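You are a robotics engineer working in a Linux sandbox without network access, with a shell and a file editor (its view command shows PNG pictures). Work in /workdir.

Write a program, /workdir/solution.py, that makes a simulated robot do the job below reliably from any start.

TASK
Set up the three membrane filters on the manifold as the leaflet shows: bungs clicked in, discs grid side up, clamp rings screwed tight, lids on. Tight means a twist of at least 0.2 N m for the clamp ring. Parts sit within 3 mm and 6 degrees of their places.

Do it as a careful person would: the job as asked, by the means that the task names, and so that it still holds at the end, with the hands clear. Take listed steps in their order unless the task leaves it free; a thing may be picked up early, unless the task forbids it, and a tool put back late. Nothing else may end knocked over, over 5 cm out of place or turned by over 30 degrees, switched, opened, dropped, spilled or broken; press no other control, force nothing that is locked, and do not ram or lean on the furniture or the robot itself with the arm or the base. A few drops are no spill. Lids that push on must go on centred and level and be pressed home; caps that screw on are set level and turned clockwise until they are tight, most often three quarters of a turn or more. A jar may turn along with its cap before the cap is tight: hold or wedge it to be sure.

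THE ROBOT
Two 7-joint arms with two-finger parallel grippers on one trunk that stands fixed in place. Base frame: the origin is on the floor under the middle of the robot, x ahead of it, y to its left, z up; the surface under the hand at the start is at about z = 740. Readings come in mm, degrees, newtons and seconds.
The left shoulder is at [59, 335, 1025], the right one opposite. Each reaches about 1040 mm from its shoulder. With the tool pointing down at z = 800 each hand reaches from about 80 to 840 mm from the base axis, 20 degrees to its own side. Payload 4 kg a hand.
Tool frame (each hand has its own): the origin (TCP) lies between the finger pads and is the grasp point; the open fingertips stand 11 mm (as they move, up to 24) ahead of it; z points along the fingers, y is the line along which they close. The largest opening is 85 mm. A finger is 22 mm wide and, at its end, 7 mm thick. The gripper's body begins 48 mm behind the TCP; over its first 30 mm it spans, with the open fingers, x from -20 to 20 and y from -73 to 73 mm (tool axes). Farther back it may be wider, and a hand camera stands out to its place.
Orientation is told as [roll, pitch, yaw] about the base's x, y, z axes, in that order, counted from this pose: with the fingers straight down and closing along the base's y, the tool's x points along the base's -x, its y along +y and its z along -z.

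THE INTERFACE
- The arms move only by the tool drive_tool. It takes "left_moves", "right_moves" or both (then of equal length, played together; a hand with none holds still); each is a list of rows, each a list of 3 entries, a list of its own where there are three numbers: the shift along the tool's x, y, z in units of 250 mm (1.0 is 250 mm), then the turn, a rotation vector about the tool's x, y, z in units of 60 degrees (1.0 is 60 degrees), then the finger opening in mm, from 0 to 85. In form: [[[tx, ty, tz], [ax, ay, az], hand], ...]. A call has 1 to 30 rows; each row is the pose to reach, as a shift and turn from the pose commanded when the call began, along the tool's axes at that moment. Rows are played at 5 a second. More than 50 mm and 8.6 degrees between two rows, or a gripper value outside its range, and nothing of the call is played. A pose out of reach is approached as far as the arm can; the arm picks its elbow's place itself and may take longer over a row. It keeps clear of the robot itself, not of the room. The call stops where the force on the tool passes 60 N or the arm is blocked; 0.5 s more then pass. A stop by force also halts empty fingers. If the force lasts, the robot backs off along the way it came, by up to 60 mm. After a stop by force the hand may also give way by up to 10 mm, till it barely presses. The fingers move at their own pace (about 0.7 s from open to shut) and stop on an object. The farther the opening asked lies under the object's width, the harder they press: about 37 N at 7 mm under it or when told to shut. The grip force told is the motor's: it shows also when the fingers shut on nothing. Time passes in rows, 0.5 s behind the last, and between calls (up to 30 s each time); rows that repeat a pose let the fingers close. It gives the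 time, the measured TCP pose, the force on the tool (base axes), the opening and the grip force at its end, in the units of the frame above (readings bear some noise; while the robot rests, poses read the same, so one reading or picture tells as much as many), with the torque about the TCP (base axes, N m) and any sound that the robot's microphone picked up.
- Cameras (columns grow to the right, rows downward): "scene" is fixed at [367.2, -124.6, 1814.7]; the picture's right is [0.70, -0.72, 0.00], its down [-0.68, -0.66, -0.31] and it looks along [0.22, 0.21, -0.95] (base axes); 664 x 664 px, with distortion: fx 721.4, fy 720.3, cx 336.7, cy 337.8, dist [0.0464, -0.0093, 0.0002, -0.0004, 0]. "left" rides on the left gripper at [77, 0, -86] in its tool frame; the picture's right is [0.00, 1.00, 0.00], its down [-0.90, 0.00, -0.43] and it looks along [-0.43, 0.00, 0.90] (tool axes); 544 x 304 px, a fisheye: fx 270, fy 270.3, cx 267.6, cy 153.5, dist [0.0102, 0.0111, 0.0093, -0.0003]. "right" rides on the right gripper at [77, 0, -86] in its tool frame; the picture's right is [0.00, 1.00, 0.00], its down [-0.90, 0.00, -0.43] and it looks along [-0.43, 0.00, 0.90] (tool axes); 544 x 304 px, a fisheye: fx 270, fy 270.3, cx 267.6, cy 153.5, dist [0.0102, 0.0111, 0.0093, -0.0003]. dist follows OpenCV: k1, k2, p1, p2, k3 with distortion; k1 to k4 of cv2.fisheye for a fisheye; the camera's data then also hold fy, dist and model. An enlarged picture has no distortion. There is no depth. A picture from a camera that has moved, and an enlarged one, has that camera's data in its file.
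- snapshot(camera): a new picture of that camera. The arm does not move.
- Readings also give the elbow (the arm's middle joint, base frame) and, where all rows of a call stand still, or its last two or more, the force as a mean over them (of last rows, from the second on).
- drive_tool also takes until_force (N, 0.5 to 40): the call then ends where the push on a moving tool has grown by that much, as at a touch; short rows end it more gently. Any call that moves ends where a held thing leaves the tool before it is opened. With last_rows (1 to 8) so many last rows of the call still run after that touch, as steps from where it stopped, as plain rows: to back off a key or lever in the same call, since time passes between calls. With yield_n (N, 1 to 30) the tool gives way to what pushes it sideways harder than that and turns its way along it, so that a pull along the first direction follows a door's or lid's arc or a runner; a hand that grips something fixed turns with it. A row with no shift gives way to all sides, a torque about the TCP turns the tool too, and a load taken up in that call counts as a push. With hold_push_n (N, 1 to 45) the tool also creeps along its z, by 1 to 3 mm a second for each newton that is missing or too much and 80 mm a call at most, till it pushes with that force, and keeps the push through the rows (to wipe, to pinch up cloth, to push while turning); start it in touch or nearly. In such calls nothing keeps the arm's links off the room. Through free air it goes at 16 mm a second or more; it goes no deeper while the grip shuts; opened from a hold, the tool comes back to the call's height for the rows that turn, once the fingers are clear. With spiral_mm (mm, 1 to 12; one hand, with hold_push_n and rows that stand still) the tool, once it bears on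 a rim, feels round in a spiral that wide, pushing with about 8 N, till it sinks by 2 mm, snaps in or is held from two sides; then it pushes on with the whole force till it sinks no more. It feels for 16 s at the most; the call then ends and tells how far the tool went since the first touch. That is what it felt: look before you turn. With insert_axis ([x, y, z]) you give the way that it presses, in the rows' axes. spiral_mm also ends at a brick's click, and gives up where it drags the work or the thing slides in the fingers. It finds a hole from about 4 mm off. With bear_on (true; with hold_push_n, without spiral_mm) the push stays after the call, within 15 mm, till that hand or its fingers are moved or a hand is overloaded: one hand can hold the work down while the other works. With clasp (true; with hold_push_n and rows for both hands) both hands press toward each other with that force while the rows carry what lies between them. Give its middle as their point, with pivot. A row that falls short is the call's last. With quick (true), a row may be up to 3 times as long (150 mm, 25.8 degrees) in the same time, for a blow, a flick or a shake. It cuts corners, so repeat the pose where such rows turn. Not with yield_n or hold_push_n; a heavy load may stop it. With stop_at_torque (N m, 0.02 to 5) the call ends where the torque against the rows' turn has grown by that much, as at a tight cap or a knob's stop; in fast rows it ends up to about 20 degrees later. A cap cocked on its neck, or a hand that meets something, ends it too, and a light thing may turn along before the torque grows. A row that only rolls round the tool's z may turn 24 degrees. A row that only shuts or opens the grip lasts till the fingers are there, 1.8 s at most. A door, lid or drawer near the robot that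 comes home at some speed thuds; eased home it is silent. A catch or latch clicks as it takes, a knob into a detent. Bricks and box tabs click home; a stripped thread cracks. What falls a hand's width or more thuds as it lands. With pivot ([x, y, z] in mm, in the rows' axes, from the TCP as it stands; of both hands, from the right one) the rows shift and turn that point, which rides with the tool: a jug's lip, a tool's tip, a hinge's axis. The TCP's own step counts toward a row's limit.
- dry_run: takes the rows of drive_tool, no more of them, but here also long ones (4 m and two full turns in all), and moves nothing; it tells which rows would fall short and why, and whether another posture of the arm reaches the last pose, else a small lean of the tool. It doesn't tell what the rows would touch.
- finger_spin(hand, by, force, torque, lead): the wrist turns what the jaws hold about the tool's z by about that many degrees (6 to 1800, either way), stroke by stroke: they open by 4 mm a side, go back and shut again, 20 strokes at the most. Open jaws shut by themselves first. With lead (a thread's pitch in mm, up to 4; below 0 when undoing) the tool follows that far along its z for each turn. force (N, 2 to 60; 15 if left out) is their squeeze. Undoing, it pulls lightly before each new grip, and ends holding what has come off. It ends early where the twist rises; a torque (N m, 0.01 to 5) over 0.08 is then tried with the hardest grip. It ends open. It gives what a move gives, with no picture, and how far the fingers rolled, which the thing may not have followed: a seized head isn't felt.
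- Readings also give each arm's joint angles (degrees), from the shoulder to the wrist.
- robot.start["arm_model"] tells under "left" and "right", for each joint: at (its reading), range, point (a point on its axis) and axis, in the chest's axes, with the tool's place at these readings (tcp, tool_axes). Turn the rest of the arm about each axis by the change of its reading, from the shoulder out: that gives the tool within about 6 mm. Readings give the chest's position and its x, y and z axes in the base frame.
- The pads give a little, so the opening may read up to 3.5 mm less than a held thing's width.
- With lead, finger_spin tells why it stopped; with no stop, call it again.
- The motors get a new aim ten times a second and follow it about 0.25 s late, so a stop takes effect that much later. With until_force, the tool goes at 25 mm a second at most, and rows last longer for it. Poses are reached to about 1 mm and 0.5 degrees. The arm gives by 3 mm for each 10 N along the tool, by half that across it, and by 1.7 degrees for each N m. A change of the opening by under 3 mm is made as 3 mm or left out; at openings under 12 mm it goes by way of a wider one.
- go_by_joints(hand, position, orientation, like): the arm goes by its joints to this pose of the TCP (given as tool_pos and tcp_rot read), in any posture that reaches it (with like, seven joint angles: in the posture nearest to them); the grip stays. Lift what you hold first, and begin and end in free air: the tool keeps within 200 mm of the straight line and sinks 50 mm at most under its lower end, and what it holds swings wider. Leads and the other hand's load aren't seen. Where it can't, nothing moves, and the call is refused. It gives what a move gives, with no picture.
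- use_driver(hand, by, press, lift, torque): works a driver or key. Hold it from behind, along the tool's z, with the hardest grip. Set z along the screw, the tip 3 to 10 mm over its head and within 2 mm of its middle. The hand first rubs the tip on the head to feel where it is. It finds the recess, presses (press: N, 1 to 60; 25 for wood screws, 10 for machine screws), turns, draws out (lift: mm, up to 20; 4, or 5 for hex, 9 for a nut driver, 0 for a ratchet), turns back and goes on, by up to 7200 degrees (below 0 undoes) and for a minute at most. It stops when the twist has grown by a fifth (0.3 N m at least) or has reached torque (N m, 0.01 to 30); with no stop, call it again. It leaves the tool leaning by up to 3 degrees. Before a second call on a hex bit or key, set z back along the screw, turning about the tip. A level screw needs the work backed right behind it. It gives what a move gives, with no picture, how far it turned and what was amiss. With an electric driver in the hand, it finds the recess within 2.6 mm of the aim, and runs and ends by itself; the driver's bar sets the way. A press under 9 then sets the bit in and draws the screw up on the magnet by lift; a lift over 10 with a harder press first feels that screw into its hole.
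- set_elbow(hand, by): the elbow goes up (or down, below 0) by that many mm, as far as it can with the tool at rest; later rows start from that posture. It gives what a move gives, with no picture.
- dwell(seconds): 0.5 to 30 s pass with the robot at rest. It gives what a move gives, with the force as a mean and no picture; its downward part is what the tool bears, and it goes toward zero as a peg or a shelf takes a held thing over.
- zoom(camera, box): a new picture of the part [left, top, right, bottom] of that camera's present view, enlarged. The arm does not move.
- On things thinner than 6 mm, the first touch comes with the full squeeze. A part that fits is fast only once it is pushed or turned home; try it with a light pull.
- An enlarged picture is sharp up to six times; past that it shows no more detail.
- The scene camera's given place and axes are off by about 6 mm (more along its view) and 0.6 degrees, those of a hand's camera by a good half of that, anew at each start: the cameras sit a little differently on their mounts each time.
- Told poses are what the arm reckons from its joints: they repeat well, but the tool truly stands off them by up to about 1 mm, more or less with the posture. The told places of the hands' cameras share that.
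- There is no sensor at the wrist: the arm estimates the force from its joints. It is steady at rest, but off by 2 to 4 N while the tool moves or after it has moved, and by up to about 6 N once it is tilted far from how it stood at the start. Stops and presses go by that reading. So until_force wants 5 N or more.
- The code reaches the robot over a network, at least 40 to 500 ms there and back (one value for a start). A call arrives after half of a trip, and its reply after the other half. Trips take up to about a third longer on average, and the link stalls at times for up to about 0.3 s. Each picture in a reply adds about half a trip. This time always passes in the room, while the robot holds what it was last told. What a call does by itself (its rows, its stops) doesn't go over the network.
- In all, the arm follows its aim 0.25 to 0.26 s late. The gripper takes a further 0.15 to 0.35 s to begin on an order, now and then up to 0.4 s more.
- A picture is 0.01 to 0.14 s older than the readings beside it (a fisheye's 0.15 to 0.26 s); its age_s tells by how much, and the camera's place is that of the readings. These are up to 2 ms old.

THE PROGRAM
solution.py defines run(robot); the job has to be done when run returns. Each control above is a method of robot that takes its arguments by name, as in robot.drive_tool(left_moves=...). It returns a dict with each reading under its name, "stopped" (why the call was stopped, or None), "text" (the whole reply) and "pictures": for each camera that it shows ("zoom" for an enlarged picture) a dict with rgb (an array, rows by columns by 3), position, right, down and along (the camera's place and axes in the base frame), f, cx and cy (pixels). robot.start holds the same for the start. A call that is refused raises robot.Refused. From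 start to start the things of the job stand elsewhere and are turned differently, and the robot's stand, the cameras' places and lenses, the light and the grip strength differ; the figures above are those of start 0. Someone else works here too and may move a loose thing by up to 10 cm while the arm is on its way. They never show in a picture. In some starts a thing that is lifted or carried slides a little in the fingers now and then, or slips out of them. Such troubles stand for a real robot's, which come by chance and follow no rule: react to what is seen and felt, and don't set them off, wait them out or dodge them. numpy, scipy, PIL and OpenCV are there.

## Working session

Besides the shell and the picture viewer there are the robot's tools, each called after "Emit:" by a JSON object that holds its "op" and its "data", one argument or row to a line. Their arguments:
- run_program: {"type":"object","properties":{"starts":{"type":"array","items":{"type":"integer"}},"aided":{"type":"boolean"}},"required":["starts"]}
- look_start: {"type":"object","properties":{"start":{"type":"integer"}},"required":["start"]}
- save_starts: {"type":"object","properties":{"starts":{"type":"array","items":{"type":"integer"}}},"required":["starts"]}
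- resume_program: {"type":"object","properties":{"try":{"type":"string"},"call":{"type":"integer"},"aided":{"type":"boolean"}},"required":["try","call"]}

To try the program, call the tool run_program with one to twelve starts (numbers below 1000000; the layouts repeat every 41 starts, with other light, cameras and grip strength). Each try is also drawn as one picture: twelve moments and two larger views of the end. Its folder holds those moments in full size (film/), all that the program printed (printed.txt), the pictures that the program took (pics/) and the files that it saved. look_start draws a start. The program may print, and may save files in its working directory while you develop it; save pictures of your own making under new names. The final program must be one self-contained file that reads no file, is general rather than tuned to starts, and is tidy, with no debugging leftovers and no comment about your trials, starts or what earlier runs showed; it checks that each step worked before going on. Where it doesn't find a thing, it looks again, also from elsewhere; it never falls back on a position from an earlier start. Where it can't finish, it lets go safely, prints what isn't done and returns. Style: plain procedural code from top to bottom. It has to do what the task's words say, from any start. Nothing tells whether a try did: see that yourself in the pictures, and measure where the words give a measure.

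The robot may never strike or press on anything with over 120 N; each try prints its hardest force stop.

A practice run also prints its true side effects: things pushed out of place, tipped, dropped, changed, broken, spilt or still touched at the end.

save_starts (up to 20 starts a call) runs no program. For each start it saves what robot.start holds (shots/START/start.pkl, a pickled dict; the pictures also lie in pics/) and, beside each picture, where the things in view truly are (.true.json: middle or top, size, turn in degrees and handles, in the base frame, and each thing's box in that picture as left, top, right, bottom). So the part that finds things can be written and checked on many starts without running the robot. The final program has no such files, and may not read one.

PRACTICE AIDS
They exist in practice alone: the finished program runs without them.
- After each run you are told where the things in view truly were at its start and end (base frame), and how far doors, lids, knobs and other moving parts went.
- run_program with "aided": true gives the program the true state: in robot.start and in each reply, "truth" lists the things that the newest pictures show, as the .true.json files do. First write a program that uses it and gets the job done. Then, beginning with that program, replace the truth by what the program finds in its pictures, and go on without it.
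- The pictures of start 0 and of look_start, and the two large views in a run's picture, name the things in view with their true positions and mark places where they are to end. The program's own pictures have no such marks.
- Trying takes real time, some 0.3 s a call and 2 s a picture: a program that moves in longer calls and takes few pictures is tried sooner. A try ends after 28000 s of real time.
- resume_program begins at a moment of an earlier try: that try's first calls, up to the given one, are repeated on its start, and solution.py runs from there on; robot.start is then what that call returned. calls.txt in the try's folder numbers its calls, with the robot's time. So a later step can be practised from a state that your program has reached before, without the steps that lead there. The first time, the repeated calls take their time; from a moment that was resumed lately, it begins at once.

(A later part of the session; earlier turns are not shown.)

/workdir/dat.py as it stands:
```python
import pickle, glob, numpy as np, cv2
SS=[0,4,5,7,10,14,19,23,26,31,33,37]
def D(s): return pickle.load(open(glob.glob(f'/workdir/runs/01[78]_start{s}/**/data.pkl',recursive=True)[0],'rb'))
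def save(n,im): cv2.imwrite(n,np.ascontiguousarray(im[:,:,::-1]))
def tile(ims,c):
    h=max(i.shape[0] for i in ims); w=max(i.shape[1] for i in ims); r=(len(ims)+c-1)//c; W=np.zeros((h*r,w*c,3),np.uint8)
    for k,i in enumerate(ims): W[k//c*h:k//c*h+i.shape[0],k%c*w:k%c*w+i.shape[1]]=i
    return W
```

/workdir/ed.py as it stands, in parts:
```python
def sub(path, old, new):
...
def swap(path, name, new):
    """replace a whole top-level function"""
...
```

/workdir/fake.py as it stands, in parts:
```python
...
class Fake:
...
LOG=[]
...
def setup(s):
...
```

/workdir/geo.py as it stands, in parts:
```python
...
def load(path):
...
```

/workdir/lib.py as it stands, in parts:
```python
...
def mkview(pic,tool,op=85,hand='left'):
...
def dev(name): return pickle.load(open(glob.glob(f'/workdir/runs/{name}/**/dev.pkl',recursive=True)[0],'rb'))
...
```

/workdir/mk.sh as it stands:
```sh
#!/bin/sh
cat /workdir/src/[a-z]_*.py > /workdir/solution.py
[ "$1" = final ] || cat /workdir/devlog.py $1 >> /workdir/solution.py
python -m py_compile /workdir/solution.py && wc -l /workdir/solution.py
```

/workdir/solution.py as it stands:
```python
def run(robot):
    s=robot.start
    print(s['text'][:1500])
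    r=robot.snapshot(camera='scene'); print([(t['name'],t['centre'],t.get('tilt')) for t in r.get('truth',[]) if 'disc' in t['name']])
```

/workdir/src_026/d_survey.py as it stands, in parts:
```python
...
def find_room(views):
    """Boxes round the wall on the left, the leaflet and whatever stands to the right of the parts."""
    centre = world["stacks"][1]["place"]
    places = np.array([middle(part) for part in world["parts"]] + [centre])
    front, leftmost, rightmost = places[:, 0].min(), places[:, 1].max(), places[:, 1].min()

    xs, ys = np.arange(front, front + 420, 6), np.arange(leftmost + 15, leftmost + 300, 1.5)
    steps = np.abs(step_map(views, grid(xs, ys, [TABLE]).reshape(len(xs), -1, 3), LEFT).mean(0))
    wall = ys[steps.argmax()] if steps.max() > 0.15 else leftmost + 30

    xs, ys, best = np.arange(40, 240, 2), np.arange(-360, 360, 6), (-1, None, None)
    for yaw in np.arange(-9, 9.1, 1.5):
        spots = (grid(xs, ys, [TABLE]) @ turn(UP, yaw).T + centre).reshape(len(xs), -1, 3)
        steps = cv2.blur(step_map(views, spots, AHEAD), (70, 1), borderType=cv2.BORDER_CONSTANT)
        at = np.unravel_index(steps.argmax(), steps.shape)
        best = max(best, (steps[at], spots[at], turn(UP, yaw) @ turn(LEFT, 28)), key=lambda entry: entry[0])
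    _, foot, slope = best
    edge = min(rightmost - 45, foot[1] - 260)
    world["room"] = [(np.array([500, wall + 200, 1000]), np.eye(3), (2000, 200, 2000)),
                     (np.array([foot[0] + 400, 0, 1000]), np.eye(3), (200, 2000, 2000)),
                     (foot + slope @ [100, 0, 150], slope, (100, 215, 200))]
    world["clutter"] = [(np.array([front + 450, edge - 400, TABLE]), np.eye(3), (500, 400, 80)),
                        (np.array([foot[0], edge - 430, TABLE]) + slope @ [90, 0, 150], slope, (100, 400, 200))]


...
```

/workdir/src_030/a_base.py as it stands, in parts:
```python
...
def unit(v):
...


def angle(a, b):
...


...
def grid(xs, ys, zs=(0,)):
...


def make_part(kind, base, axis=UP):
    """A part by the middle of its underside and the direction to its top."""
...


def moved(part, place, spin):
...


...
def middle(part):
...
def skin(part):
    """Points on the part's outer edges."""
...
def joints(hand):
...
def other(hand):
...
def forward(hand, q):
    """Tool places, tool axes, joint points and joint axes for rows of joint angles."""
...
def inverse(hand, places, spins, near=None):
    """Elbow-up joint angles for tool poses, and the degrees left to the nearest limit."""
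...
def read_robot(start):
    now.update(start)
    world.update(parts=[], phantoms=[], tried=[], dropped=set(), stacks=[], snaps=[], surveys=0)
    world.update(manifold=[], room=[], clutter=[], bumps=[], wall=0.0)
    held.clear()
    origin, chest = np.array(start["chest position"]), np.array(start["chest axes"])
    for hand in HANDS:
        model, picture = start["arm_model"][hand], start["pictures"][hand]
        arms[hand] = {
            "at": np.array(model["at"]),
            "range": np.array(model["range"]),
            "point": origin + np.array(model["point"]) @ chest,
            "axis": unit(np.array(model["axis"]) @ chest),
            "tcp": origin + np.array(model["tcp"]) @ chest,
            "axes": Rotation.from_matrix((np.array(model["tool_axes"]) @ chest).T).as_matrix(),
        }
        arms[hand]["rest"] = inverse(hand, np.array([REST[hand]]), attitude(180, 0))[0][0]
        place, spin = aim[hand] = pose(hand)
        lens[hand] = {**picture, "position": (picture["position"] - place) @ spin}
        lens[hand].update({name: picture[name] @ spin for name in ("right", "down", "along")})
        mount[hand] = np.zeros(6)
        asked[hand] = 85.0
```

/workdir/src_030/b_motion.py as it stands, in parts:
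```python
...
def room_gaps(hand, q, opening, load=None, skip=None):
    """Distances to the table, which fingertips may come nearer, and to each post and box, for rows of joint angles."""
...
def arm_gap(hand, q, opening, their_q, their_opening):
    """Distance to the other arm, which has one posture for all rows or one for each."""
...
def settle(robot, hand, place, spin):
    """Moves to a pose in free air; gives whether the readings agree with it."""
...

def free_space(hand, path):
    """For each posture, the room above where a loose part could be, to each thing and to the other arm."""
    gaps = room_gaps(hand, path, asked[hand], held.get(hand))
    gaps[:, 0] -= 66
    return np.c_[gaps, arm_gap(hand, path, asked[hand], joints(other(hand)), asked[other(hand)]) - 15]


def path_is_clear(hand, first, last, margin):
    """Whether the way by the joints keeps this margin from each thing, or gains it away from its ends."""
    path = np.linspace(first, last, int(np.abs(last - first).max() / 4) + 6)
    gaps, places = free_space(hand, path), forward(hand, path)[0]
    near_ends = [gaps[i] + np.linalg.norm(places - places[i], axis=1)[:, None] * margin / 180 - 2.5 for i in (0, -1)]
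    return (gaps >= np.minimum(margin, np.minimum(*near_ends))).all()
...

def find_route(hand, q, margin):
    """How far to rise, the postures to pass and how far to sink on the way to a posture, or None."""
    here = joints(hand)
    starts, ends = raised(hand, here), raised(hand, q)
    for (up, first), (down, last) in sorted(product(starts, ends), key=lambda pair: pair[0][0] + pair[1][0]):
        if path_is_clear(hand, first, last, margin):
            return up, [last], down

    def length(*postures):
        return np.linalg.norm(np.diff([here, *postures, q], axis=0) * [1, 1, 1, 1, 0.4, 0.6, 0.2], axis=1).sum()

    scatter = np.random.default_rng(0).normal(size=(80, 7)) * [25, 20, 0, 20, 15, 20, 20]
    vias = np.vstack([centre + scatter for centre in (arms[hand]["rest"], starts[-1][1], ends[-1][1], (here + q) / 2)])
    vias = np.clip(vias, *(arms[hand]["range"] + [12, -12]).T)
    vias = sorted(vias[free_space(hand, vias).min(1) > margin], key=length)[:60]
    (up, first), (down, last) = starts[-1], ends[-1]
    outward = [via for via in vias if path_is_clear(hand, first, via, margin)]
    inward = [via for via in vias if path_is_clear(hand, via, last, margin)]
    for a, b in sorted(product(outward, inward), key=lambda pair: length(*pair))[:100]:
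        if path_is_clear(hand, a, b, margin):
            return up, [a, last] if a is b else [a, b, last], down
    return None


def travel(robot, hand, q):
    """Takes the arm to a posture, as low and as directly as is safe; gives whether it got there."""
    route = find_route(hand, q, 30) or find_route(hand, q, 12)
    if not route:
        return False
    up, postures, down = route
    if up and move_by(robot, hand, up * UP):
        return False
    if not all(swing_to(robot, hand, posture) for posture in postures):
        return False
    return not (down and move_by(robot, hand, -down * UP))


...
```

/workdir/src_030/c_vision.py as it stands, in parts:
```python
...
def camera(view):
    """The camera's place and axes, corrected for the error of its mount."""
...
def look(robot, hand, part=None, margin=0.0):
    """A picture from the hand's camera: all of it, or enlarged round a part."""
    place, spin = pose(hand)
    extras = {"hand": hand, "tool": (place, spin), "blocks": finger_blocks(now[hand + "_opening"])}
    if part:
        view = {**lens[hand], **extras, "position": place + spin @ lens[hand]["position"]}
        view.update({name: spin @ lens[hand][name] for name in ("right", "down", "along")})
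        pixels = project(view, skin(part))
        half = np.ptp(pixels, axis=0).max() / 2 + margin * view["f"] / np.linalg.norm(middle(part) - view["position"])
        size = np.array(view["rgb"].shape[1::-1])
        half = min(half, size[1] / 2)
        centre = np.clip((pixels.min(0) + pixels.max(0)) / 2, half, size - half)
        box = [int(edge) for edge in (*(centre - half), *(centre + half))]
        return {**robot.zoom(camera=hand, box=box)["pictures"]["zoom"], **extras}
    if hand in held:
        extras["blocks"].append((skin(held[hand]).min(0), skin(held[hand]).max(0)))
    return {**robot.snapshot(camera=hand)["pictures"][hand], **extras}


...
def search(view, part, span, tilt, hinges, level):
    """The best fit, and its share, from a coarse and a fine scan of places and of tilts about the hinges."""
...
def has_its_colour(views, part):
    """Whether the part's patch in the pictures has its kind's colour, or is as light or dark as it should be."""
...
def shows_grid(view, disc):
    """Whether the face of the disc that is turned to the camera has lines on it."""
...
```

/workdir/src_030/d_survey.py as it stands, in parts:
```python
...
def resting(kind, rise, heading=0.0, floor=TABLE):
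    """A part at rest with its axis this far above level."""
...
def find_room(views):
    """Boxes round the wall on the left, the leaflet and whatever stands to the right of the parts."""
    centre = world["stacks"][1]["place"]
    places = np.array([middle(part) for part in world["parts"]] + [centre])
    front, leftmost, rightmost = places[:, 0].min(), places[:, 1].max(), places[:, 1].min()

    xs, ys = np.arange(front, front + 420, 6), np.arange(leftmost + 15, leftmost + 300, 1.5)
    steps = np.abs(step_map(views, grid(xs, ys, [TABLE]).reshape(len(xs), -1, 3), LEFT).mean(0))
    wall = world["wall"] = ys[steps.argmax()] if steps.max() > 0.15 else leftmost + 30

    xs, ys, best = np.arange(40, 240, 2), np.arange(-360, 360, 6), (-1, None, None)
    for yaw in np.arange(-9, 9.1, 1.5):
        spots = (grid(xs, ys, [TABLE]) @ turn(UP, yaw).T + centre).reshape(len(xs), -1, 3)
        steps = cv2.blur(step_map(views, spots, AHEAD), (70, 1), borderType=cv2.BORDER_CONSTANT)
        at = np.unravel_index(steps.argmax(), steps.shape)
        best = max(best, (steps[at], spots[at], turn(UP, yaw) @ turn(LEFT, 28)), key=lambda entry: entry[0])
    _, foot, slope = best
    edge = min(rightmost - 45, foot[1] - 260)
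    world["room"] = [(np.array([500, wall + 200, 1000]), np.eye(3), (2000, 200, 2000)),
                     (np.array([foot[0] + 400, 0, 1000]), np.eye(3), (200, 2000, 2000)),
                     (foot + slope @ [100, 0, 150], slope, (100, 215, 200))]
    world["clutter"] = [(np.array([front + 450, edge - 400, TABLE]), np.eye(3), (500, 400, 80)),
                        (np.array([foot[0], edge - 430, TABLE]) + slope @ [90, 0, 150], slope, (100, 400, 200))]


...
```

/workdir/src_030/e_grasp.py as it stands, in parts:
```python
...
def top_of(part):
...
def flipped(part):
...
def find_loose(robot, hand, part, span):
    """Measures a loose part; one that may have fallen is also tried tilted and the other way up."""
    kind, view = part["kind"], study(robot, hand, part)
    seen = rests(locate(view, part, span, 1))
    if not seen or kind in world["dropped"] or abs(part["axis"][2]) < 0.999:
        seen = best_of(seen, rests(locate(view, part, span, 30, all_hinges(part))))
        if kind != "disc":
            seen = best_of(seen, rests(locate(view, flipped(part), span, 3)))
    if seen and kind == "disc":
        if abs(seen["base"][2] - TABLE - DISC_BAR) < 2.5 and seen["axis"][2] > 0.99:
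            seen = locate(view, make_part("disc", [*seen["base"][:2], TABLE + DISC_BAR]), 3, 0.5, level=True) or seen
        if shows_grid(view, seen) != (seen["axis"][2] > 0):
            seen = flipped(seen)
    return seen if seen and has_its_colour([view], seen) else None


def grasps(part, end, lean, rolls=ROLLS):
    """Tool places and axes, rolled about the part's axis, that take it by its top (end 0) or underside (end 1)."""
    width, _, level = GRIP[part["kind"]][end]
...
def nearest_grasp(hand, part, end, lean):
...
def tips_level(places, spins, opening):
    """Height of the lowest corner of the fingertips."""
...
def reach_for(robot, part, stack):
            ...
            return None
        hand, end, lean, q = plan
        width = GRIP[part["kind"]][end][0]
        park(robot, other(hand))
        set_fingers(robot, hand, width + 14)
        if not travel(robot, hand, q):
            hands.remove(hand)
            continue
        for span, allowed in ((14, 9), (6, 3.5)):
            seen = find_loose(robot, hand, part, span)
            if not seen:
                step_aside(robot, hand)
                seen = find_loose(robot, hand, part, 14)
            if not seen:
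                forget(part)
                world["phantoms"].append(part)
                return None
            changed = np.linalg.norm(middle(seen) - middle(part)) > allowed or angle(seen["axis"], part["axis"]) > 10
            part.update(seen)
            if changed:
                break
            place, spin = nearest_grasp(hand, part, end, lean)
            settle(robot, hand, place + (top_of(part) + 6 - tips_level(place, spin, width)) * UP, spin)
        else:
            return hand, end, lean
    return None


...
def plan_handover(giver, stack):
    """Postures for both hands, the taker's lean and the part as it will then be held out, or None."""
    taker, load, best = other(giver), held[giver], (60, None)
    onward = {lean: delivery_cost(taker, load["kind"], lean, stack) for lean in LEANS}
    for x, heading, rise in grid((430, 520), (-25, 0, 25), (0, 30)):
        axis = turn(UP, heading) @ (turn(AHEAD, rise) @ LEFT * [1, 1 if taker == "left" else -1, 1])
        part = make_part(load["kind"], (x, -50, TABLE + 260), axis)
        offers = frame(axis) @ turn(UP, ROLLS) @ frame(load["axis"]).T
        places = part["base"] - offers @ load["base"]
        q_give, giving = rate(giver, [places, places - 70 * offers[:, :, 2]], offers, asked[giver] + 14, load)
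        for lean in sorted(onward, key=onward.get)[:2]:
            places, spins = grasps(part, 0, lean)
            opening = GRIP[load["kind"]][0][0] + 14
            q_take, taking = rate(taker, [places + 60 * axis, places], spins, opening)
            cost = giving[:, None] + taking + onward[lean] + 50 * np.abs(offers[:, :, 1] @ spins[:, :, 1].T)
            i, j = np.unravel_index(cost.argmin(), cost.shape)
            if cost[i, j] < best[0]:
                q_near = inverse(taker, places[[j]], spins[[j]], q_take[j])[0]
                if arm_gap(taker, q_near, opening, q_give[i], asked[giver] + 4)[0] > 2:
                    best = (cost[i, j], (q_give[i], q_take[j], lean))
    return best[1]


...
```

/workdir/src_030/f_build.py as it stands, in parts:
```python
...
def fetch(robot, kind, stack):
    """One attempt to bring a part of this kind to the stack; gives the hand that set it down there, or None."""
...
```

```bash
cd /workdir && ./mk.sh >/dev/null; cat exp.py | head -60; echo ------; cat lib.py; echo -----; cat t14.py | head -30; echo ----; head -c 1500 fake.py; ls shots | tr '\n' ' '
```

```text
def build(robot):
    for stack in world["stacks"]:
        add_part(robot, "bung", stack)
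        print(stack["has"], click_in(robot, stack), end=' ')
    park_both(robot, "left")
    raise TimeoutError
def run(robot):
    try: _run(_Robot(robot))
    except TimeoutError: pass
    _save(); print('t',now['t'],'calls',_calls[0])
------
import glob
for f in sorted(glob.glob('/workdir/src/[a-z]_*.py')): exec(compile(open(f).read(),f,'exec'))
from dat import *
np.set_printoptions(suppress=True,linewidth=170,precision=2)
mount.update(left=np.zeros(6),right=np.zeros(6))
def mkview(pic,tool,op=85,hand='left'):
    v=dict(pic); v.update(hand=hand,tool=tool,blocks=finger_blocks(op)); return v
def draw(v,part,col=(0,255,0),im=None):
    im=v['rgb'].copy() if im is None else im
    if part:
        for q in trace(v,part,1.5)[1]: cv2.circle(im,tuple(int(round(a*8)) for a in q),7,col,-1,cv2.LINE_AA,3)
    return im
SURV=[(400,320,0),(400,110,0),(400,-100,0),(450,-100,22),(450,110,22),(450,320,22),(600,320,30),(600,110,30),(600,-100,30)]
def sviews(d,hand='left',z=0): return [mkview(p[z],(np.array([x,y,1040.]),attitude(180,l)),hand=hand) for p,(x,y,l) in zip(d['survey'],SURV)]
def dev(name): return pickle.load(open(glob.glob(f'/workdir/runs/{name}/**/dev.pkl',recursive=True)[0],'rb'))
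def getv(d,i):
    v,a,r,m=d['V'][i]; v=dict(v); v['rgb']=cv2.imdecode(v['jpg'],1); mount[v['hand']]=m; return v,a,r
def show(name,ids,cols=4,size=400,out='m1.png',guess=False):
    d=dev(name); ims=[]
    for i in ids:
        v,a,r=getv(d,i); im=draw(v,r)
        if guess or not r: im=draw(v,a[0],(255,0,255),im)
        im=cv2.resize(im,(size,size),interpolation=cv2.INTER_AREA); cv2.putText(im,f"#{i} {a[0]['kind']} {r['share'] if r else 0:.2f}",(3,14),0,0.5,(255,255,0),1); ims.append(im)
    save(out,tile(ims,cols))
-----
from lib import *
import os,sys
for p in sorted(glob.glob(sys.argv[1])):
    name=os.path.basename(p); d=dev(name); views,m,stacks=d['S'][1]
    world.update(parts=[],phantoms=[],dropped=set(),stacks=stacks); held.clear(); mount['left']=m
    for s,t in zip(stacks,d['world']['stacks']): s['place']=t['place']
    find_parts([dict(v) for v in views]); P=world['parts']
    low=sorted(P,key=lambda p:p['score'])[:2]
    print(name[9:],len(P),' '.join('%s(%d,%d)%s%.2f'%(p['kind'],*middle(p)[:2],'' if p['axis'][2]>.99 else 'v' if p['axis'][2]<-.99 else '~',p['score']) for p in low),end=' | ',flush=True)
----
from lib import *
import time,sys
class Refused(Exception): pass
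class Fake:
    Refused=Refused
    def __init__(s): s.t=0; s.legs=0; s.bad=[]
    def setq(s,hand,q):
        P,R,_,_=forward(hand,q[None]); return {hand+'_joint angles':list(q),hand+'_tool_pos':list(P[0]),hand+'_tcp_rot':list(Rotation.from_matrix(R[0]@FINGERS_DOWN).as_euler('xyz',degrees=True))}
    def drive_tool(s,**k):
        hand='left' if 'left_moves' in k else 'right'; rows=k[hand+'_moves']; p,R=aim[hand]; q=joints(hand); text=''
        for t,a,o in rows:
            q2,sl=inverse(hand,(p+R@np.array(t)*250)[None],R@turn(np.array(a),60),q)
            if sl[0]<-50 or np.abs(q2[0]-q).max()>40: s.bad.append(('jump',hand,sl[0].round(),np.abs(q2[0]-q).max().round()))
            q=q2[0]
        s.t+=0.2*len(rows)+0.7
        W={o_:w for g in GRIP.values() for w,o_,_ in g}; W.update({53:58.4,34:39.6 if 'ring' in world['stacks'][0]['has'] else 37})
        return {**s.setq(hand,q),hand+'_opening':W.get(o,o),hand+'_finger_force':25*(o in W),'text':text,'stopped':None}
    def go_by_joints(s,hand,position,orientation,like):
        s.t+=1.5+np.abs(np.array(like)-joints(hand)).max()/40; s.legs+=1
        return {**s.setq(hand,np.array(like)),'text':'','stopped':None}
import lib
G=lib.__dict__
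G['look']=lambda *a,**k:{}
G['camera']=lambda v:(np.array([600,100,2000.]),np.eye(3))
G['locate']=lambda view,part,*a,**k:{**make_part(part['kind'],part['base'],part['axis']),'share':0.8}
G['has_its_colour']=lambda *a:True
0 1 10 1005 11 12 13 14 15 16 17 18 19 2 20 21 22 23 24 25 26 27 28 29 3 30 31 32 33 34 35 36 37 38 39 4 41 5 51 6 7 8 9 92 
```

```bash
cd /workdir && python - <<'E'
import glob,re
for f in sorted(glob.glob('runs/0[123]*_start*/log.txt')):
    kind=None
    for l in open(f):
        m=re.search(r'> add_part +(\w+)',l)
        if m: kind=m[1]
        if 'thing lef' in l:
            m=re.search(r'\. (\w) (\w) \[(.*?)\]',l); print(f[5:].split('/')[0].replace('_start',':'),kind,m[1],[round(float(x)) for x in m[3].split(',')],'thud' if 'thud' in l else '',re.findall(r'row \d+',l),end=' | ')
E
echo; python - <<'E'
import glob,json
for s in range(41):
    fs=glob.glob(f'/workdir/shots/{s}/**/*.true.json',recursive=True)
    if not fs: continue
    T={}
    for f in fs:
        d=json.load(open(f)); d=d if isinstance(d,list) else d.get('things',d)
        for t in d: T[(t['name'],tuple(round(c/5) for c in t['centre']))]=t
    man=[t for t in T.values() if 'manifold' in t['name']][0]['centre']
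    P=[t['centre'] for t in T.values() if any(k in t['name'] for k in('holder','disc','funnel','bung','clamp ring')) and 'rack' not in t['name']]
    print(s,round(man[0]),round(man[1]),'front',round(min(p[0] for p in P)),'ymin',round(min(p[1] for p in P)),end=' | ')
E
```

```text
018:10 holder g [619, 323, 904]  [] | 018:10 disc d [468, 340, 785]  ['row 1'] | 021:0 ring g [693, -209, 799]  [] | 021:10 funnel d [508, -154, 860]  ['row 5'] | 021:14 disc d [453, 297, 854]  ['row 5'] | 021:14 funnel d [669, -106, 948] thud ['row 2'] | 021:19 disc d [374, 261, 855]  ['row 5'] | 021:19 ring d [659, -12, 883]  ['row 3'] | 021:26 disc g [371, 267, 869] thud [] | 021:26 disc d [368, 284, 795]  ['row 3'] | 023:12 ring d [322, -29, 846]  ['row 5'] | 023:18 holder d [566, 349, 879]  ['row 5'] | 023:18 lid d [258, 134, 852]  ['row 5'] | 023:26 holder g [553, 227, 918] thud [] | 023:4 disc d [359, 338, 856]  ['row 5'] | 023:4 disc d [363, 307, 844]  ['row 5'] | 023:4 disc d [529, 35, 905] thud ['row 2'] | 023:4 funnel d [515, -98, 947] thud ['row 2'] | 023:8 bung d [436, 308, 779]  ['row 1'] | 023:8 bung d [400, 543, 839]  ['row 5'] | 023:8 bung d [400, 543, 856]  ['row 5'] | 023:8 bung d [387, 502, 772]  ['row 1'] | 026:13 funnel d [631, -215, 880]  ['row 5'] | 029:143 bung d [518, -84, 1020]  ['row 1'] | 029:143 holder g [601, 419, 928] thud [] | 029:152 bung g [341, 311, 861]  [] | 029:153 disc d [623, -2, 895]  ['row 2'] | 030:156 disc d [598, 283, 856]  ['row 5'] | 030:165 funnel d [513, -120, 878]  ['row 5'] | 030:175 disc g [508, 297, 901] thud [] | 032:1230 bung g [657, 19, 888] thud [] | 032:2481 holder d [357, 419, 882]  ['row 5'] | 032:2481 disc d [419, 292, 853]  ['row 5'] | 
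0 759 8 front 452 ymin -223 | 1 520 105 front 266 ymin -210 | 2 546 102 front 255 ymin -206 | 3 542 140 front 241 ymin -209 | 4 559 118 front 310 ymin -211 | 5 629 105 front 349 ymin -272 | 6 581 128 front 307 ymin -175 | 7 633 116 front 355 ymin -222 | 8 532 211 front 253 ymin -94 | 9 548 147 front 242 ymin -216 | 10 570 122 front 300 ymin -154 | 11 593 172 front 289 ymin -62 | 12 583 166 front 306 ymin -166 | 13 635 119 front 348 ymin -236 | 14 644 127 front 345 ymin -217 | 15 521 65 front 268 ymin -205 | 16 618 100 front 347 ymin -268 | 17 545 75 front 262 ymin -204 | 18 540 104 front 247 ymin -244 | 19 659 85 front 366 ymin -192 | 20 584 163 front 314 ymin -182 | 21 650 92 front 349 ymin -185 | 22 519 94 front 230 ymin -230 | 23 758 120 front 451 ymin -265 | 24 593 204 front 288 ymin -170 | 25 533 90 front 268 ymin -264 | 26 483 70 front 242 ymin -235 | 27 532 170 front 238 ymin -137 | 28 531 103 front 242 ymin -221 | 29 508 170 front 265 ymin -137 | 30 637 92 front 342 ymin -179 | 31 721 131 front 440 ymin -218 | 32 579 166 front 307 ymin -136 | 33 745 99 front 454 ymin -213 | 34 541 100 front 245 ymin -146 | 35 586 89 front 299 ymin -211 | 36 530 139 front 261 ymin -229 | 37 549 124 front 274 ymin -273 | 38 646 86 front 352 ymin -212 | 39 546 75 front 245 ymin -206 | 
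```

```bash
cd /workdir && cat > t15.py <<'E'
import glob,re,sys,collections
import numpy as np
H=collections.defaultdict(list); odd=[]
for f in sorted(glob.glob('runs/%s_start*/log.txt'%sys.argv[1])):
    carry=False; front=None
    for l in open(f):
        if front is None and '|' in l and '@' in l: front=min(float(x) for x in re.findall(r'@\[([-\d.]+)',l))
        m=re.search(r'> add_part +(\w+)',l)
        if m: kind=m[1]
        if '< close_on' in l and 'True' in l: carry=True; P=[]
        m=re.search(r'\. (\w) (\w) \[(.*?)\]',l)
        if m and carry: P.append([float(x) for x in m[3].split(',')])
        if carry and ('< deliver' in l or '< put_back' in l):
            carry=False; P=np.array(P); H[kind].append(P[:-1,2].max() if len(P)>1 else 0)
            if P[:,0].min()<P[0,0]-15 and P[:,0].min()<front+60 or P[:,2].max()>1060: odd.append((f[5:].split('/')[0],kind,round(front),P[0].round().tolist(),P[:,0].min(),P[:,2].max()))
for k,v in H.items(): print(k,np.percentile(v,[10,50,90,100]).round())
for o in odd: print(o)
E
python t15.py '0[23][069]'
```

```text
bung [ 910.  911.  948. 1235.]
holder [ 914.  983.  985. 1235.]
disc [940. 942. 978. 979.]
funnel [ 979.  981. 1016. 1106.]
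ring [1011. 1046. 1048. 1089.]
lid [1018. 1053. 1055. 1094.]
('026_start0', 'ring', 451, [739.0, -227.0, 847.0], np.float64(722.2), np.float64(1089.1))
('026_start14', 'holder', 346, [520.0, -62.0, 1000.0], np.float64(335.0), np.float64(1235.3))
('026_start5', 'holder', 346, [519.0, -62.0, 1000.0], np.float64(334.8), np.float64(1234.6))
('029_start142', 'holder', 370, [430.0, -63.0, 1000.0], np.float64(334.8), np.float64(1234.8))
('029_start142', 'holder', 370, [521.0, -62.0, 1000.0], np.float64(334.5), np.float64(1235.4))
('029_start143', 'bung', 316, [524.0, -38.0, 1010.0], np.float64(334.9), np.float64(1235.2))
('029_start143', 'holder', 316, [429.0, -64.0, 1000.0], np.float64(334.5), np.float64(1235.3))
('029_start146', 'funnel', 448, [482.0, -239.0, 880.0], np.float64(482.5), np.float64(1105.5))
('029_start146', 'lid', 448, [455.0, 447.0, 855.0], np.float64(454.5), np.float64(1094.2))
('029_start152', 'bung', 250, [431.0, -35.0, 1000.0], np.float64(334.5), np.float64(1235.4))
('030_start160', 'lid', 250, [481.0, -130.0, 851.0], np.float64(480.4), np.float64(1093.0))
```

```bash
cd /workdir && tail -c +1480 fake.py; cat ed.py | head -30; cat dat.py | head -30
```

```text
our']=lambda *a:True
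G['shows_grid']=lambda v,d:d['axis'][2]>0
G['survey']=lambda r:LOG.append('SURVEY')
_tw=[0]
def _twist(*a): _tw[0]+=1; return _tw[0]%2
G['twist']=_twist
LOG=[]
def wrap(n,f):
    g=G[n]
    def w(*a,**k):
        t=time.time(); r=g(*a,**k); m=f(a,r,time.time()-t)
        if m: LOG.append(m)
        return r
    G[n]=w
wrap('find_route',lambda a,r,t:(f'NOROUTE{a[2]}:{a[0][0]}{pose(a[0])[0].round()}>{forward(a[0],a[1][None])[0][0].round()}({t:.0f}s)' if not r else f'via{len(r[1])-1}({t:.0f}s)' if len(r[1])>1 else ''))
wrap('plan_grasp',lambda a,r,t:f"{a[0]['kind'][0]}:"+(f"{r[0][0].upper()}{r[2]}{'v' if r[1] else ''}" if r else 'NONE'))
wrap('hand_over',lambda a,r,t:f'HO={int(r)}')
wrap('plan_handover',lambda a,r,t:'' if r else 'NOHOPLAN')
wrap('deliver',lambda a,r,t:'' if r else 'NODELIVER')
wrap('hover',lambda a,r,t:'' if r else 'NOHOVER')
wrap('screw_ring',lambda a,r,t:f'screw={int(r)}')
_ci=G['click_in']
def _click(robot,stack): _ci(robot,stack); return True
G['click_in']=_click
def setup(s):
    d=D(s); read_robot(d['start']); world.update(pickle.load(open(f'/tmp/w{s}.pkl','rb'))); r=Fake()
    for h in HANDS: now.update(r.setq(h,arms[h]['rest'])); aim[h]=pose(h)
    LOG.clear(); return r
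if __name__=='__main__':
  for s in map(int,sys.argv[1:]):
    r=setup(s); t0=time.time()
    build(r)
    for st in world['stacks']: review(r,st)
    withdraw(r)
    print(s,' '.join(LOG),still_to_do(),'legs',r.legs,'t',round(r.t),'cpu',round(time.time()-t0),r.bad,flush=True)
def sub(path, old, new):
    path='/workdir/src/'+{'a':'a_base','b':'b_motion','c':'c_vision','d':'d_survey','e':'e_grasp','f':'f_build'}[path]+'.py'
    s=open(path).read(); assert s.count(old)==1, (path, s.count(old), old[:70]); open(path,'w').write(s.replace(old,new))
def swap(path, name, new):
    """replace a whole top-level function"""
    import re
    path='/workdir/src/'+{'a':'a_base','b':'b_motion','c':'c_vision','d':'d_survey','e':'e_grasp','f':'f_build'}[path]+'.py'
    s=open(path).read(); m=re.search(r'^def %s\(.*?(?=^\S|\Z)'%name, s[:], re.S|re.M) 
    i=s.index('def %s('%name); m=re.search(r'\n\n\n(?=\S)', s[i:]); j=i+m.start()+1 if m else len(s)
    if new: s=s[:i]+new.strip('\n')+'\n'+s[j:]
    else: s=s[:i]+s[j+2:]
    open(path,'w').write(s)
import pickle, glob, numpy as np, cv2
SS=[0,4,5,7,10,14,19,23,26,31,33,37]
def D(s): return pickle.load(open(glob.glob(f'/workdir/runs/01[78]_start{s}/**/data.pkl',recursive=True)[0],'rb'))
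def save(n,im): cv2.imwrite(n,np.ascontiguousarray(im[:,:,::-1]))
def tile(ims,c):
    h=max(i.shape[0] for i in ims); w=max(i.shape[1] for i in ims); r=(len(ims)+c-1)//c; W=np.zeros((h*r,w*c,3),np.uint8)
    for k,i in enumerate(ims): W[k//c*h:k//c*h+i.shape[0],k%c*w:k%c*w+i.shape[1]]=i
    return W
```

```bash
cd /workdir && cat > t16.py <<'E'
from lib import *
import json,sys
from PIL import Image
def load(run,i,hand,op,d):
    f=glob.glob(f'/workdir/runs/{run}/pics/{i:03d}_zoom.png')[0]; v=json.load(open(f[:-3]+'json')); v={k:np.array(x) if isinstance(x,list) else x for k,x in v.items()}
    v['rgb']=np.array(Image.open(f).convert('RGB')); L=d['lens'][hand]
    spin=Rotation.from_matrix(np.array([v['right'],v['down'],v['along']]).T@np.array([L['right'],L['down'],L['along']])).as_matrix()
    return mkview(v,(v['position']-spin@L['position'],spin),op,hand)
def F(p): return 'None' if not p else f"{middle(p).round(1)} tilt{angle(p['axis'],UP):.0f} ax{p['axis'].round(2)} sh{p['share']:.2f}"
if __name__=='__main__':
    import lib; G=lib.__dict__
    for run,dv,hand,op,ids,part in (('031_start2481','032_start2481','left',52,(436,440,443,449,452,457,460,465,468,657,660,665,668),make_part('disc',[517,251,747],-UP)),
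       ('031_start1230','032_start1230','right',57,(635,641,647,652,656,697,704,709,714,722),make_part('funnel',[520,-250,766],unit(np.array([0,-1,0.03]))))):
        d=dev(dv); mount.update(d['mount']); world.update(dropped={part['kind']})
        for i in ids:
            v=load(run,i,hand,op,d); G['study']=lambda *a:v
            seen=find_loose(None,hand,part,14); print(i,v['position'].round(),F(seen)); part=seen or part
E
python t16.py
```

```text
436 [592. 233. 940.] [513.3 251.4 742.8] tilt165 ax[-0.08  0.25 -0.97] sh0.63
440 [552. 159. 923.] [515.9 252.  746.3] tilt165 ax[-0.08  0.24 -0.97] sh0.66
443 [552. 165. 845.] [516.2 251.4 747.5] tilt167 ax[-0.1   0.2  -0.98] sh0.76
449 [556. 162. 923.] [513.8 255.5 740. ] tilt167 ax[-0.1   0.19 -0.98] sh0.63
452 [554. 166. 846.] [516.  251.2 747.7] tilt167 ax[-0.1   0.2  -0.98] sh0.75
457 [559. 162. 923.] [513.9 255.4 740.1] tilt168 ax[-0.1   0.19 -0.98] sh0.65
460 [557. 168. 846.] [516.1 251.5 747.5] tilt167 ax[-0.1   0.2  -0.98] sh0.74
465 [559. 163. 922.] [513.6 255.4 740. ] tilt168 ax[-0.1   0.19 -0.98] sh0.64
468 [556. 166. 844.] [515.9 251.1 747.6] tilt167 ax[-0.1   0.2  -0.98] sh0.76
657 [568. 168. 923.] [513.3 255.1 740.1] tilt168 ax[-0.1   0.19 -0.98] sh0.65
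660 [566. 172. 845.] [516.1 251.2 747.5] tilt167 ax[-0.1   0.2  -0.98] sh0.74
665 [563. 165. 923.] [513.5 255.3 740.1] tilt168 ax[-0.1   0.19 -0.98] sh0.67
668 [562. 164. 852.] [516.2 251.2 747.5] tilt167 ax[-0.1   0.2  -0.98] sh0.77
635 [ 527. -194.  960.] [ 514.1 -266.   773. ] tilt77 ax[-0.08 -0.97  0.22] sh0.60
641 [ 511. -204.  923.] [ 514.5 -267.7  772.5] tilt74 ax[-0.08 -0.96  0.28] sh0.86
647 [ 515. -209.  874.] [ 514.5 -267.8  772.2] tilt74 ax[-0.08 -0.96  0.27] sh0.84
652 [ 519. -383.  933.] [ 514.2 -268.6  771.6] tilt74 ax[-0.08 -0.96  0.27] sh0.67
656 [ 522. -202.  933.] [ 514.6 -267.8  772.4] tilt74 ax[-0.08 -0.96  0.28] sh0.83
697 [ 526. -193.  960.] [ 514.4 -267.2  772.1] tilt74 ax[-0.08 -0.96  0.27] sh0.88
704 [ 514. -204.  922.] [ 514.6 -267.9  772.1] tilt74 ax[-0.08 -0.96  0.28] sh0.85
709 [ 515. -209.  875.] [ 514.5 -267.7  771.8] tilt74 ax[-0.08 -0.96  0.27] sh0.84
714 [ 511. -204.  922.] [ 514.6 -267.7  772.1] tilt74 ax[-0.08 -0.96  0.27] sh0.86
722 [ 520. -196.  975.] [ 514.  -267.3  771.8] tilt74 ax[-0.08 -0.96  0.27] sh0.83
```

```bash
cd /workdir && python - <<'E'
from ed import *
sub('a','world.update(manifold=[], room=[], clutter=[], bumps=[], wall=0.0)','world.update(manifold=[], room=[], clutter=[], bumps=[], wall=0.0, front=0.0)')
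swap('b','free_space','''
def free_space(hand, path):
    """For each posture, the room above where a loose part could be, to each thing and to the other arm.

    A load also counts as short of room, though never too short to pass, near the table's front edge.
    """
    gaps = room_gaps(hand, path, asked[hand], held.get(hand))
    gaps[:, 0] -= 66
    beside = arm_gap(hand, path, asked[hand], joints(other(hand)), asked[other(hand)]) - 15
    inland = (forward(hand, path)[0][:, 0] - world["front"] * (hand in held) + 999 * (hand not in held)) / 2
    return np.c_[gaps, beside, np.maximum(inland, 13)]
''')
sub('b','''    inland = (forward(hand, path)[0][:, 0] - world["front"] * (hand in held) + 999 * (hand not in held)) / 2
    return np.c_[gaps, beside, np.maximum(inland, 13)]
''','''    if hand in held:
        gaps = np.c_[gaps, np.maximum((forward(hand, path)[0][:, 0] - world["front"]) / 2, 13)]
    return np.c_[gaps, beside]
''')
sub('d','''    wall = world["wall"] = ys[steps.argmax()] if steps.max() > 0.15 else leftmost + 30
''','''    wall = ys[steps.argmax()] if steps.max() > 0.15 else leftmost + 30
    world.update(wall=wall, front=front)
''')
sub('e','''    for x, heading, rise in grid((430, 520), (-25, 0, 25), (0, 30)):''','''    for before, heading, rise in grid((140, 60), (-25, 0, 25), (0, 30)):''')
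sub('e','''(x, -50, TABLE + 260), axis)''','''(world["stacks"][1]["place"][0] - before, -30, TABLE + 260), axis)''')
sub('e','''        if shows_grid(view, seen) != (seen["axis"][2] > 0):
            seen = flipped(seen)
    return seen if seen and has_its_colour([view], seen) else None
''','''        if shows_grid(view, seen) != (seen["axis"][2] > 0):
            seen = flipped(seen)
    if not seen or not has_its_colour([view], seen):
        return None
    ray, sunk = camera(view)[0] - middle(seen), max(TABLE - 1 - skin(seen)[:, 2].min(), 0)
    return {**seen, "base": seen["base"] + sunk * ray / ray[2]}
''')
sub('e','''        for span, allowed in ((14, 9), (6, 3.5)):
''','''        for span in (14, 6, 6):
''')
sub('e','''            changed = np.linalg.norm(middle(seen) - middle(part)) > allowed or angle(seen["axis"], part["axis"]) > 10
            part.update(seen)
            if changed:
                break
            place, spin = nearest_grasp(hand, part, end, lean)
            settle(robot, hand, place + (top_of(part) + 6 - tips_level(place, spin, width)) * UP, spin)
        else:
            return hand, end, lean
    return None
''','''            shift, tilt = np.linalg.norm(middle(seen) - middle(part)), angle(seen["axis"], part["axis"])
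            part.update(seen)
            if shift > 9 or tilt > 10:
                break
            place, spin = nearest_grasp(hand, part, end, lean)
            settle(robot, hand, place + (top_of(part) + 6 - tips_level(place, spin, width)) * UP, spin)
            if span < 14 and shift < 3.5:
                return hand, end, lean
    return None
''')
E
./mk.sh; python t16.py | head -8
cat > t17.py <<'E'
from fake import *
import lib
G=lib.__dict__
rng=np.random.default_rng(1)
TR=[]
_g=Fake.go_by_joints
def g(s,hand,position,orientation,like):
    if hand in held: TR.append(forward(hand,np.linspace(joints(hand),like,6))[0])
    return _g(s,hand,position,orientation,like)
Fake.go_by_joints=g
old=len(sys.argv)>2 and sys.argv[2]=='old'
for s in map(int,sys.argv[1].split(',')):
    out=[]
    for kind,rise in (('disc',-90),('bung',-90),('holder',-90),('holder',13),('funnel',-2),('ring',-90),('lid',-46)):
        r=setup(s); front=min(middle(p)[0] for p in world['parts']); world['front']=-999 if old else front
        for st in world['stacks']: st['has']=list(ORDER[:ORDER.index(kind)])
        world['parts']=[p for p in world['parts'] if ORDER.index(p['kind'])>=ORDER.index(kind)]
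        own=[p for p in world['parts'] if p['kind']==kind]; p=own[rng.integers(3)]
        m=resting(kind,rise,rng.uniform(0,360)); p.update(moved(m,(middle(p)-middle(m))*[1,1,0],np.eye(3))); world['parts']=[x for x in world['parts'] if x['kind']!=kind or x is p]
        TR.clear(); t=time.time(); h=fetch(r,kind,world['stacks'][rng.integers(3)])
        T=np.vstack(TR) if TR else np.zeros((1,3))
        out.append(f"{kind[0]}{'' if h else '!!'}:{T[:,0].min()-front:.0f}/{middle(p)[0]-front:.0f},z{T[:,2].max():.0f},{time.time()-t:.0f}s"+''.join(' '+l[:9] for l in LOG if 'NO' in l))
    print(s,' | '.join(out),flush=True)
E
nproc; for L in 0,4,5 7,10,14 19,23,26 31,33,37; do timeout 550 python t17.py $L > /tmp/o_$L.txt 2>&1 & done; wait; cat /tmp/o_*.txt
```

```text
1646 /workdir/solution.py
436 [592. 233. 940.] [514.9 251.1 746.8] tilt165 ax[-0.08  0.25 -0.97] sh0.63
440 [552. 159. 923.] [517.  248.4 752.4] tilt145 ax[-0.16  0.55 -0.82] sh0.59
443 [552. 165. 845.] [516.2 251.4 747.5] tilt167 ax[-0.1   0.2  -0.98] sh0.76
449 [556. 162. 923.] [515.3 252.5 746. ] tilt168 ax[-0.1   0.19 -0.98] sh0.63
452 [554. 166. 846.] [516.  251.2 747.7] tilt167 ax[-0.1   0.2  -0.98] sh0.75
457 [559. 162. 923.] [515.4 252.4 746. ] tilt168 ax[-0.1   0.19 -0.98] sh0.65
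460 [557. 168. 846.] [516.1 251.5 747.5] tilt167 ax[-0.1   0.2  -0.98] sh0.74
465 [559. 163. 922.] [515.2 252.4 746. ] tilt168 ax[-0.1   0.19 -0.98] sh0.64
2
0 d:99/99,z1035,2s | b:6/6,z1232,5s | h:18/18,z1238,6s | h:33/18,z1244,6s | f:9/54,z1226,3s | r:124/288,z1230,4s | l:158/180,z1081,2s
4 d:98/192,z1003,2s | b:149/168,z1269,6s | h:51/51,z1246,6s | h:154/291,z1249,6s | f:66/339,z1163,3s | r:24/24,z1230,4s | l:63/93,z1230,4s
5 d:0/0,z1070,4s NOROUTE30 | b:99/99,z1230,5s | h:90/90,z1248,4s | h:121/90,z985,0s | f:256/288,z1017,0s | r:17/18,z1230,2s | l:80/303,z1231,2s
19 d:6/6,z1231,4s | b:111/111,z1002,2s | h:12/12,z1242,6s | h:24/12,z1250,6s | f:43/12,z1015,1s | r:9/9,z1230,4s | l:99/192,z1230,5s
23 d:164/207,z1070,2s | b:92/198,z1036,2s | h:108/108,z1259,6s | h:36/42,z950,1s | f:76/45,z1175,1s | r:144/144,z1035,2s | l:126/162,z1230,5s
26 d:21/21,z1231,7s NOROUTE30 NOROUTE12 | b:84/174,z1036,3s | h:91/336,z1000,2s | h:107/336,z1032,3s | f:62/24,z1230,3s | r:30/30,z1230,4s | l:63/99,z1230,4s
31 d:165/165,z1035,2s | b:135/135,z1070,2s | h:198/198,z1230,3s | h:154/198,z1035,3s | f:70/135,z1118,3s | r:137/192,z1014,2s | l:117/279,z1229,5s
33 d:143/144,z1070,2s | b:77/123,z1230,3s | h:237/390,z1364,5s | h:33/30,z1249,6s | f:102/147,z1032,2s | r:129/354,z1228,2s | l:144/156,z1230,4s
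37 d:61/120,z1000,2s | b:75/75,z1070,3s | h:114/381,z1237,6s | h:115/381,z1014,4s | f:159/345,z1043,3s | r:-8/0,z1011,4s NOROUTE30 | l:138/228,z1230,4s
7 d:72/72,z1230,4s | b:18/18,z1003,2s | h:132/132,z1254,6s | h:103/132,z1033,3s | f:188/285,z1031,2s | r:33/33,z1231,4s | l:36/42,z1231,5s
10 d:106/171,z1003,2s | b:105/105,z1230,5s | h:3/3,z1002,6s NOROUTE30 | h:75/327,z1083,3s | f:92/177,z1230,5s | r:-72/0,z1046,4s NOROUTE30 | l:61/177,z1068,3s
14 d:33/33,z1002,2s | b:72/144,z1160,3s | h:72/72,z1070,2s | h:101/72,z984,1s | f:108/108,z1041,3s | r:62/150,z1160,2s | l:72/114,z1230,4s
```

```bash
cd /workdir && for L in 0,4,5 7,10,14; do timeout 550 python t17.py $L old > /tmp/p_$L.txt 2>&1 & done; wait; cat /tmp/p_*.txt
```

```text
0 d:99/99,z1035,1s | b:6/6,z1002,1s | h:18/18,z1238,3s | h:33/18,z1244,3s | f:9/54,z1074,1s | r:124/288,z1230,2s | l:158/180,z1081,1s
4 d:98/192,z1003,1s | b:149/168,z1269,3s | h:51/51,z1246,3s | h:154/291,z1249,3s | f:41/339,z1038,2s | r:-41/24,z1035,1s | l:-54/93,z1055,1s
5 d:0/0,z1070,1s | b:-5/99,z1000,1s | h:90/90,z1248,3s | h:121/90,z985,0s | f:256/288,z1017,0s | r:-10/18,z1011,1s | l:-9/303,z1036,1s
7 d:-3/72,z1000,1s | b:18/18,z1003,1s | h:132/132,z1254,3s | h:103/132,z1033,1s | f:188/285,z1031,1s | r:-44/33,z1035,1s | l:24/42,z1231,1s
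10 d:106/171,z1003,1s | b:-20/105,z1000,1s | h:3/3,z1230,3s | h:75/327,z1083,1s | f:-74/177,z1080,1s | r:-67/0,z1035,1s | l:49/177,z1020,1s
14 d:33/33,z1002,1s | b:41/144,z1000,1s | h:72/72,z1070,1s | h:101/72,z984,0s | f:108/108,z1041,1s | r:36/150,z1035,1s | l:-2/114,z1230,1s
```

```bash
cd /workdir && python - <<'E'
from ed import *
swap('b','raised','''
def raised(hand, q, ceiling):
    """The posture and those straight above it that are no more cramped, each with its lift; low ones are left out."""
    places, spins, _, _ = forward(hand, q[None])
    lifts = np.array([lift for lift in (0, 35, 70, 110, 160, 230) if places[0, 2] + lift < ceiling])
    postures, slack = inverse(hand, places + lifts[:, None] * UP, spins[0], q)
    postures[0], slack[0] = q, 1
    gaps = free_space(hand, postures)
    fine = np.cumprod((slack > 0) & (gaps > np.minimum(gaps[0] - 2, 8)).all(1)) > 0
    high = fine & (gaps[:, 0] >= min(gaps[fine, 0].max(), 0))
    return list(zip(lifts[high], postures[high]))
''')
sub('b','def find_route(hand, q, margin):','def find_route(hand, q, margin, headroom=np.inf):')
sub('b','''    starts, ends = raised(hand, here), raised(hand, q)
''','''    ceiling = forward(hand, np.array([here, q]))[0][:, 2].max() + headroom
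    starts, ends = raised(hand, here, ceiling), raised(hand, q, ceiling)
''')
sub('b','''    vias = sorted(vias[free_space(hand, vias).min(1) > margin], key=length)[:60]
''','''    fine = (free_space(hand, vias).min(1) > margin) & (forward(hand, vias)[0][:, 2] < ceiling)
    vias = sorted(vias[fine], key=length)[:60]
''')
sub('b','''    route = find_route(hand, q, 30) or find_route(hand, q, 12)
''','''    route = hand in held and find_route(hand, q, 30, 100) or find_route(hand, q, 30) or find_route(hand, q, 12)
''')
E
./mk.sh; sed -i "s/''.join(' '+l\[:9\] for l in LOG if 'NO' in l)/''.join(' N'+l[7:9] for l in LOG if 'NO' in l)/" t17.py; rm /tmp/o_*; for L in 0,4,5,19,23,26 7,10,14,31,33,37; do timeout 570 python t17.py $L > /tmp/o_$L.txt 2>&1 & done; wait; cat /tmp/o_*.txt
```

```text
1648 /workdir/solution.py
0 d:99/99,z1035,1s | b:6/6,z1098,2s | h:18/18,z1100,2s | h:33/18,z1084,2s | f:9/54,z1074,2s | r:124/288,z1070,2s | l:158/180,z1081,1s
4 d:98/192,z1003,1s | b:149/168,z1086,2s | h:51/51,z1091,2s | h:154/291,z1084,3s | f:65/339,z1080,2s | r:24/24,z1085,1s | l:63/93,z1080,2s
5 d:0/0,z1070,3s N30 N30 | b:80/99,z1084,2s | h:90/90,z1091,2s | h:121/90,z985,0s | f:256/288,z1017,1s | r:17/18,z1078,2s | l:70/303,z1080,2s
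19 d:76/78,z1071,1s | b:-64/0,z1000,3s N30 N30 | h:156/180,z1091,2s | h:27/12,z984,1s | f:220/276,z1076,1s | r:9/9,z1077,1s | l:158/177,z1080,2s
23 d:155/207,z1070,1s | b:164/198,z1070,2s | h:257/324,z1070,2s | h:101/108,z985,1s | f:39/45,z1035,1s | r:69/69,z1035,1s | l:-7/3,z1021,2s N30 N30
26 d:21/21,z1071,3s N30 N12 | b:72/174,z1036,1s | h:91/336,z1000,1s | h:107/336,z1032,1s | f:108/285,z1080,2s | r:63/129,z1075,1s | l:49/54,z1080,2s
7 d:72/72,z1070,1s | b:18/18,z1003,1s | h:132/132,z1100,2s | h:103/132,z1033,1s | f:188/285,z1031,1s | r:33/33,z1075,1s | l:36/42,z1070,2s
10 d:106/171,z1003,1s | b:72/105,z1084,2s | h:3/3,z1002,4s N30 N30 | h:75/327,z1083,1s | f:67/177,z1080,2s | r:-72/0,z1046,2s N30 N30 | l:61/177,z1068,1s
14 d:33/33,z1002,1s | b:66/144,z1084,2s | h:72/72,z1070,1s | h:101/72,z984,0s | f:108/108,z1041,1s | r:63/150,z1075,2s | l:68/114,z1070,2s
31 d:21/21,z1070,1s | b:-0/0,z1003,3s N30 N30 | h:114/114,z1103,2s | h:207/198,z985,0s | f:69/72,z1015,0s | r:69/192,z1036,1s | l:59/78,z1054,1s
33 d:131/144,z1070,1s | b:123/123,z1002,1s | h:66/66,z1070,1s | h!!:-454/390,z0,0s N | f:140/147,z1085,1s | r:39/39,z1075,1s | l:-1/9,z1073,3s N30 N30
37 d:61/120,z1000,1s | b:75/75,z1070,1s | h:114/381,z1089,3s | h:98/381,z1014,2s | f:61/132,z1080,2s | r:93/93,z1075,1s | l:118/123,z1018,1s
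```

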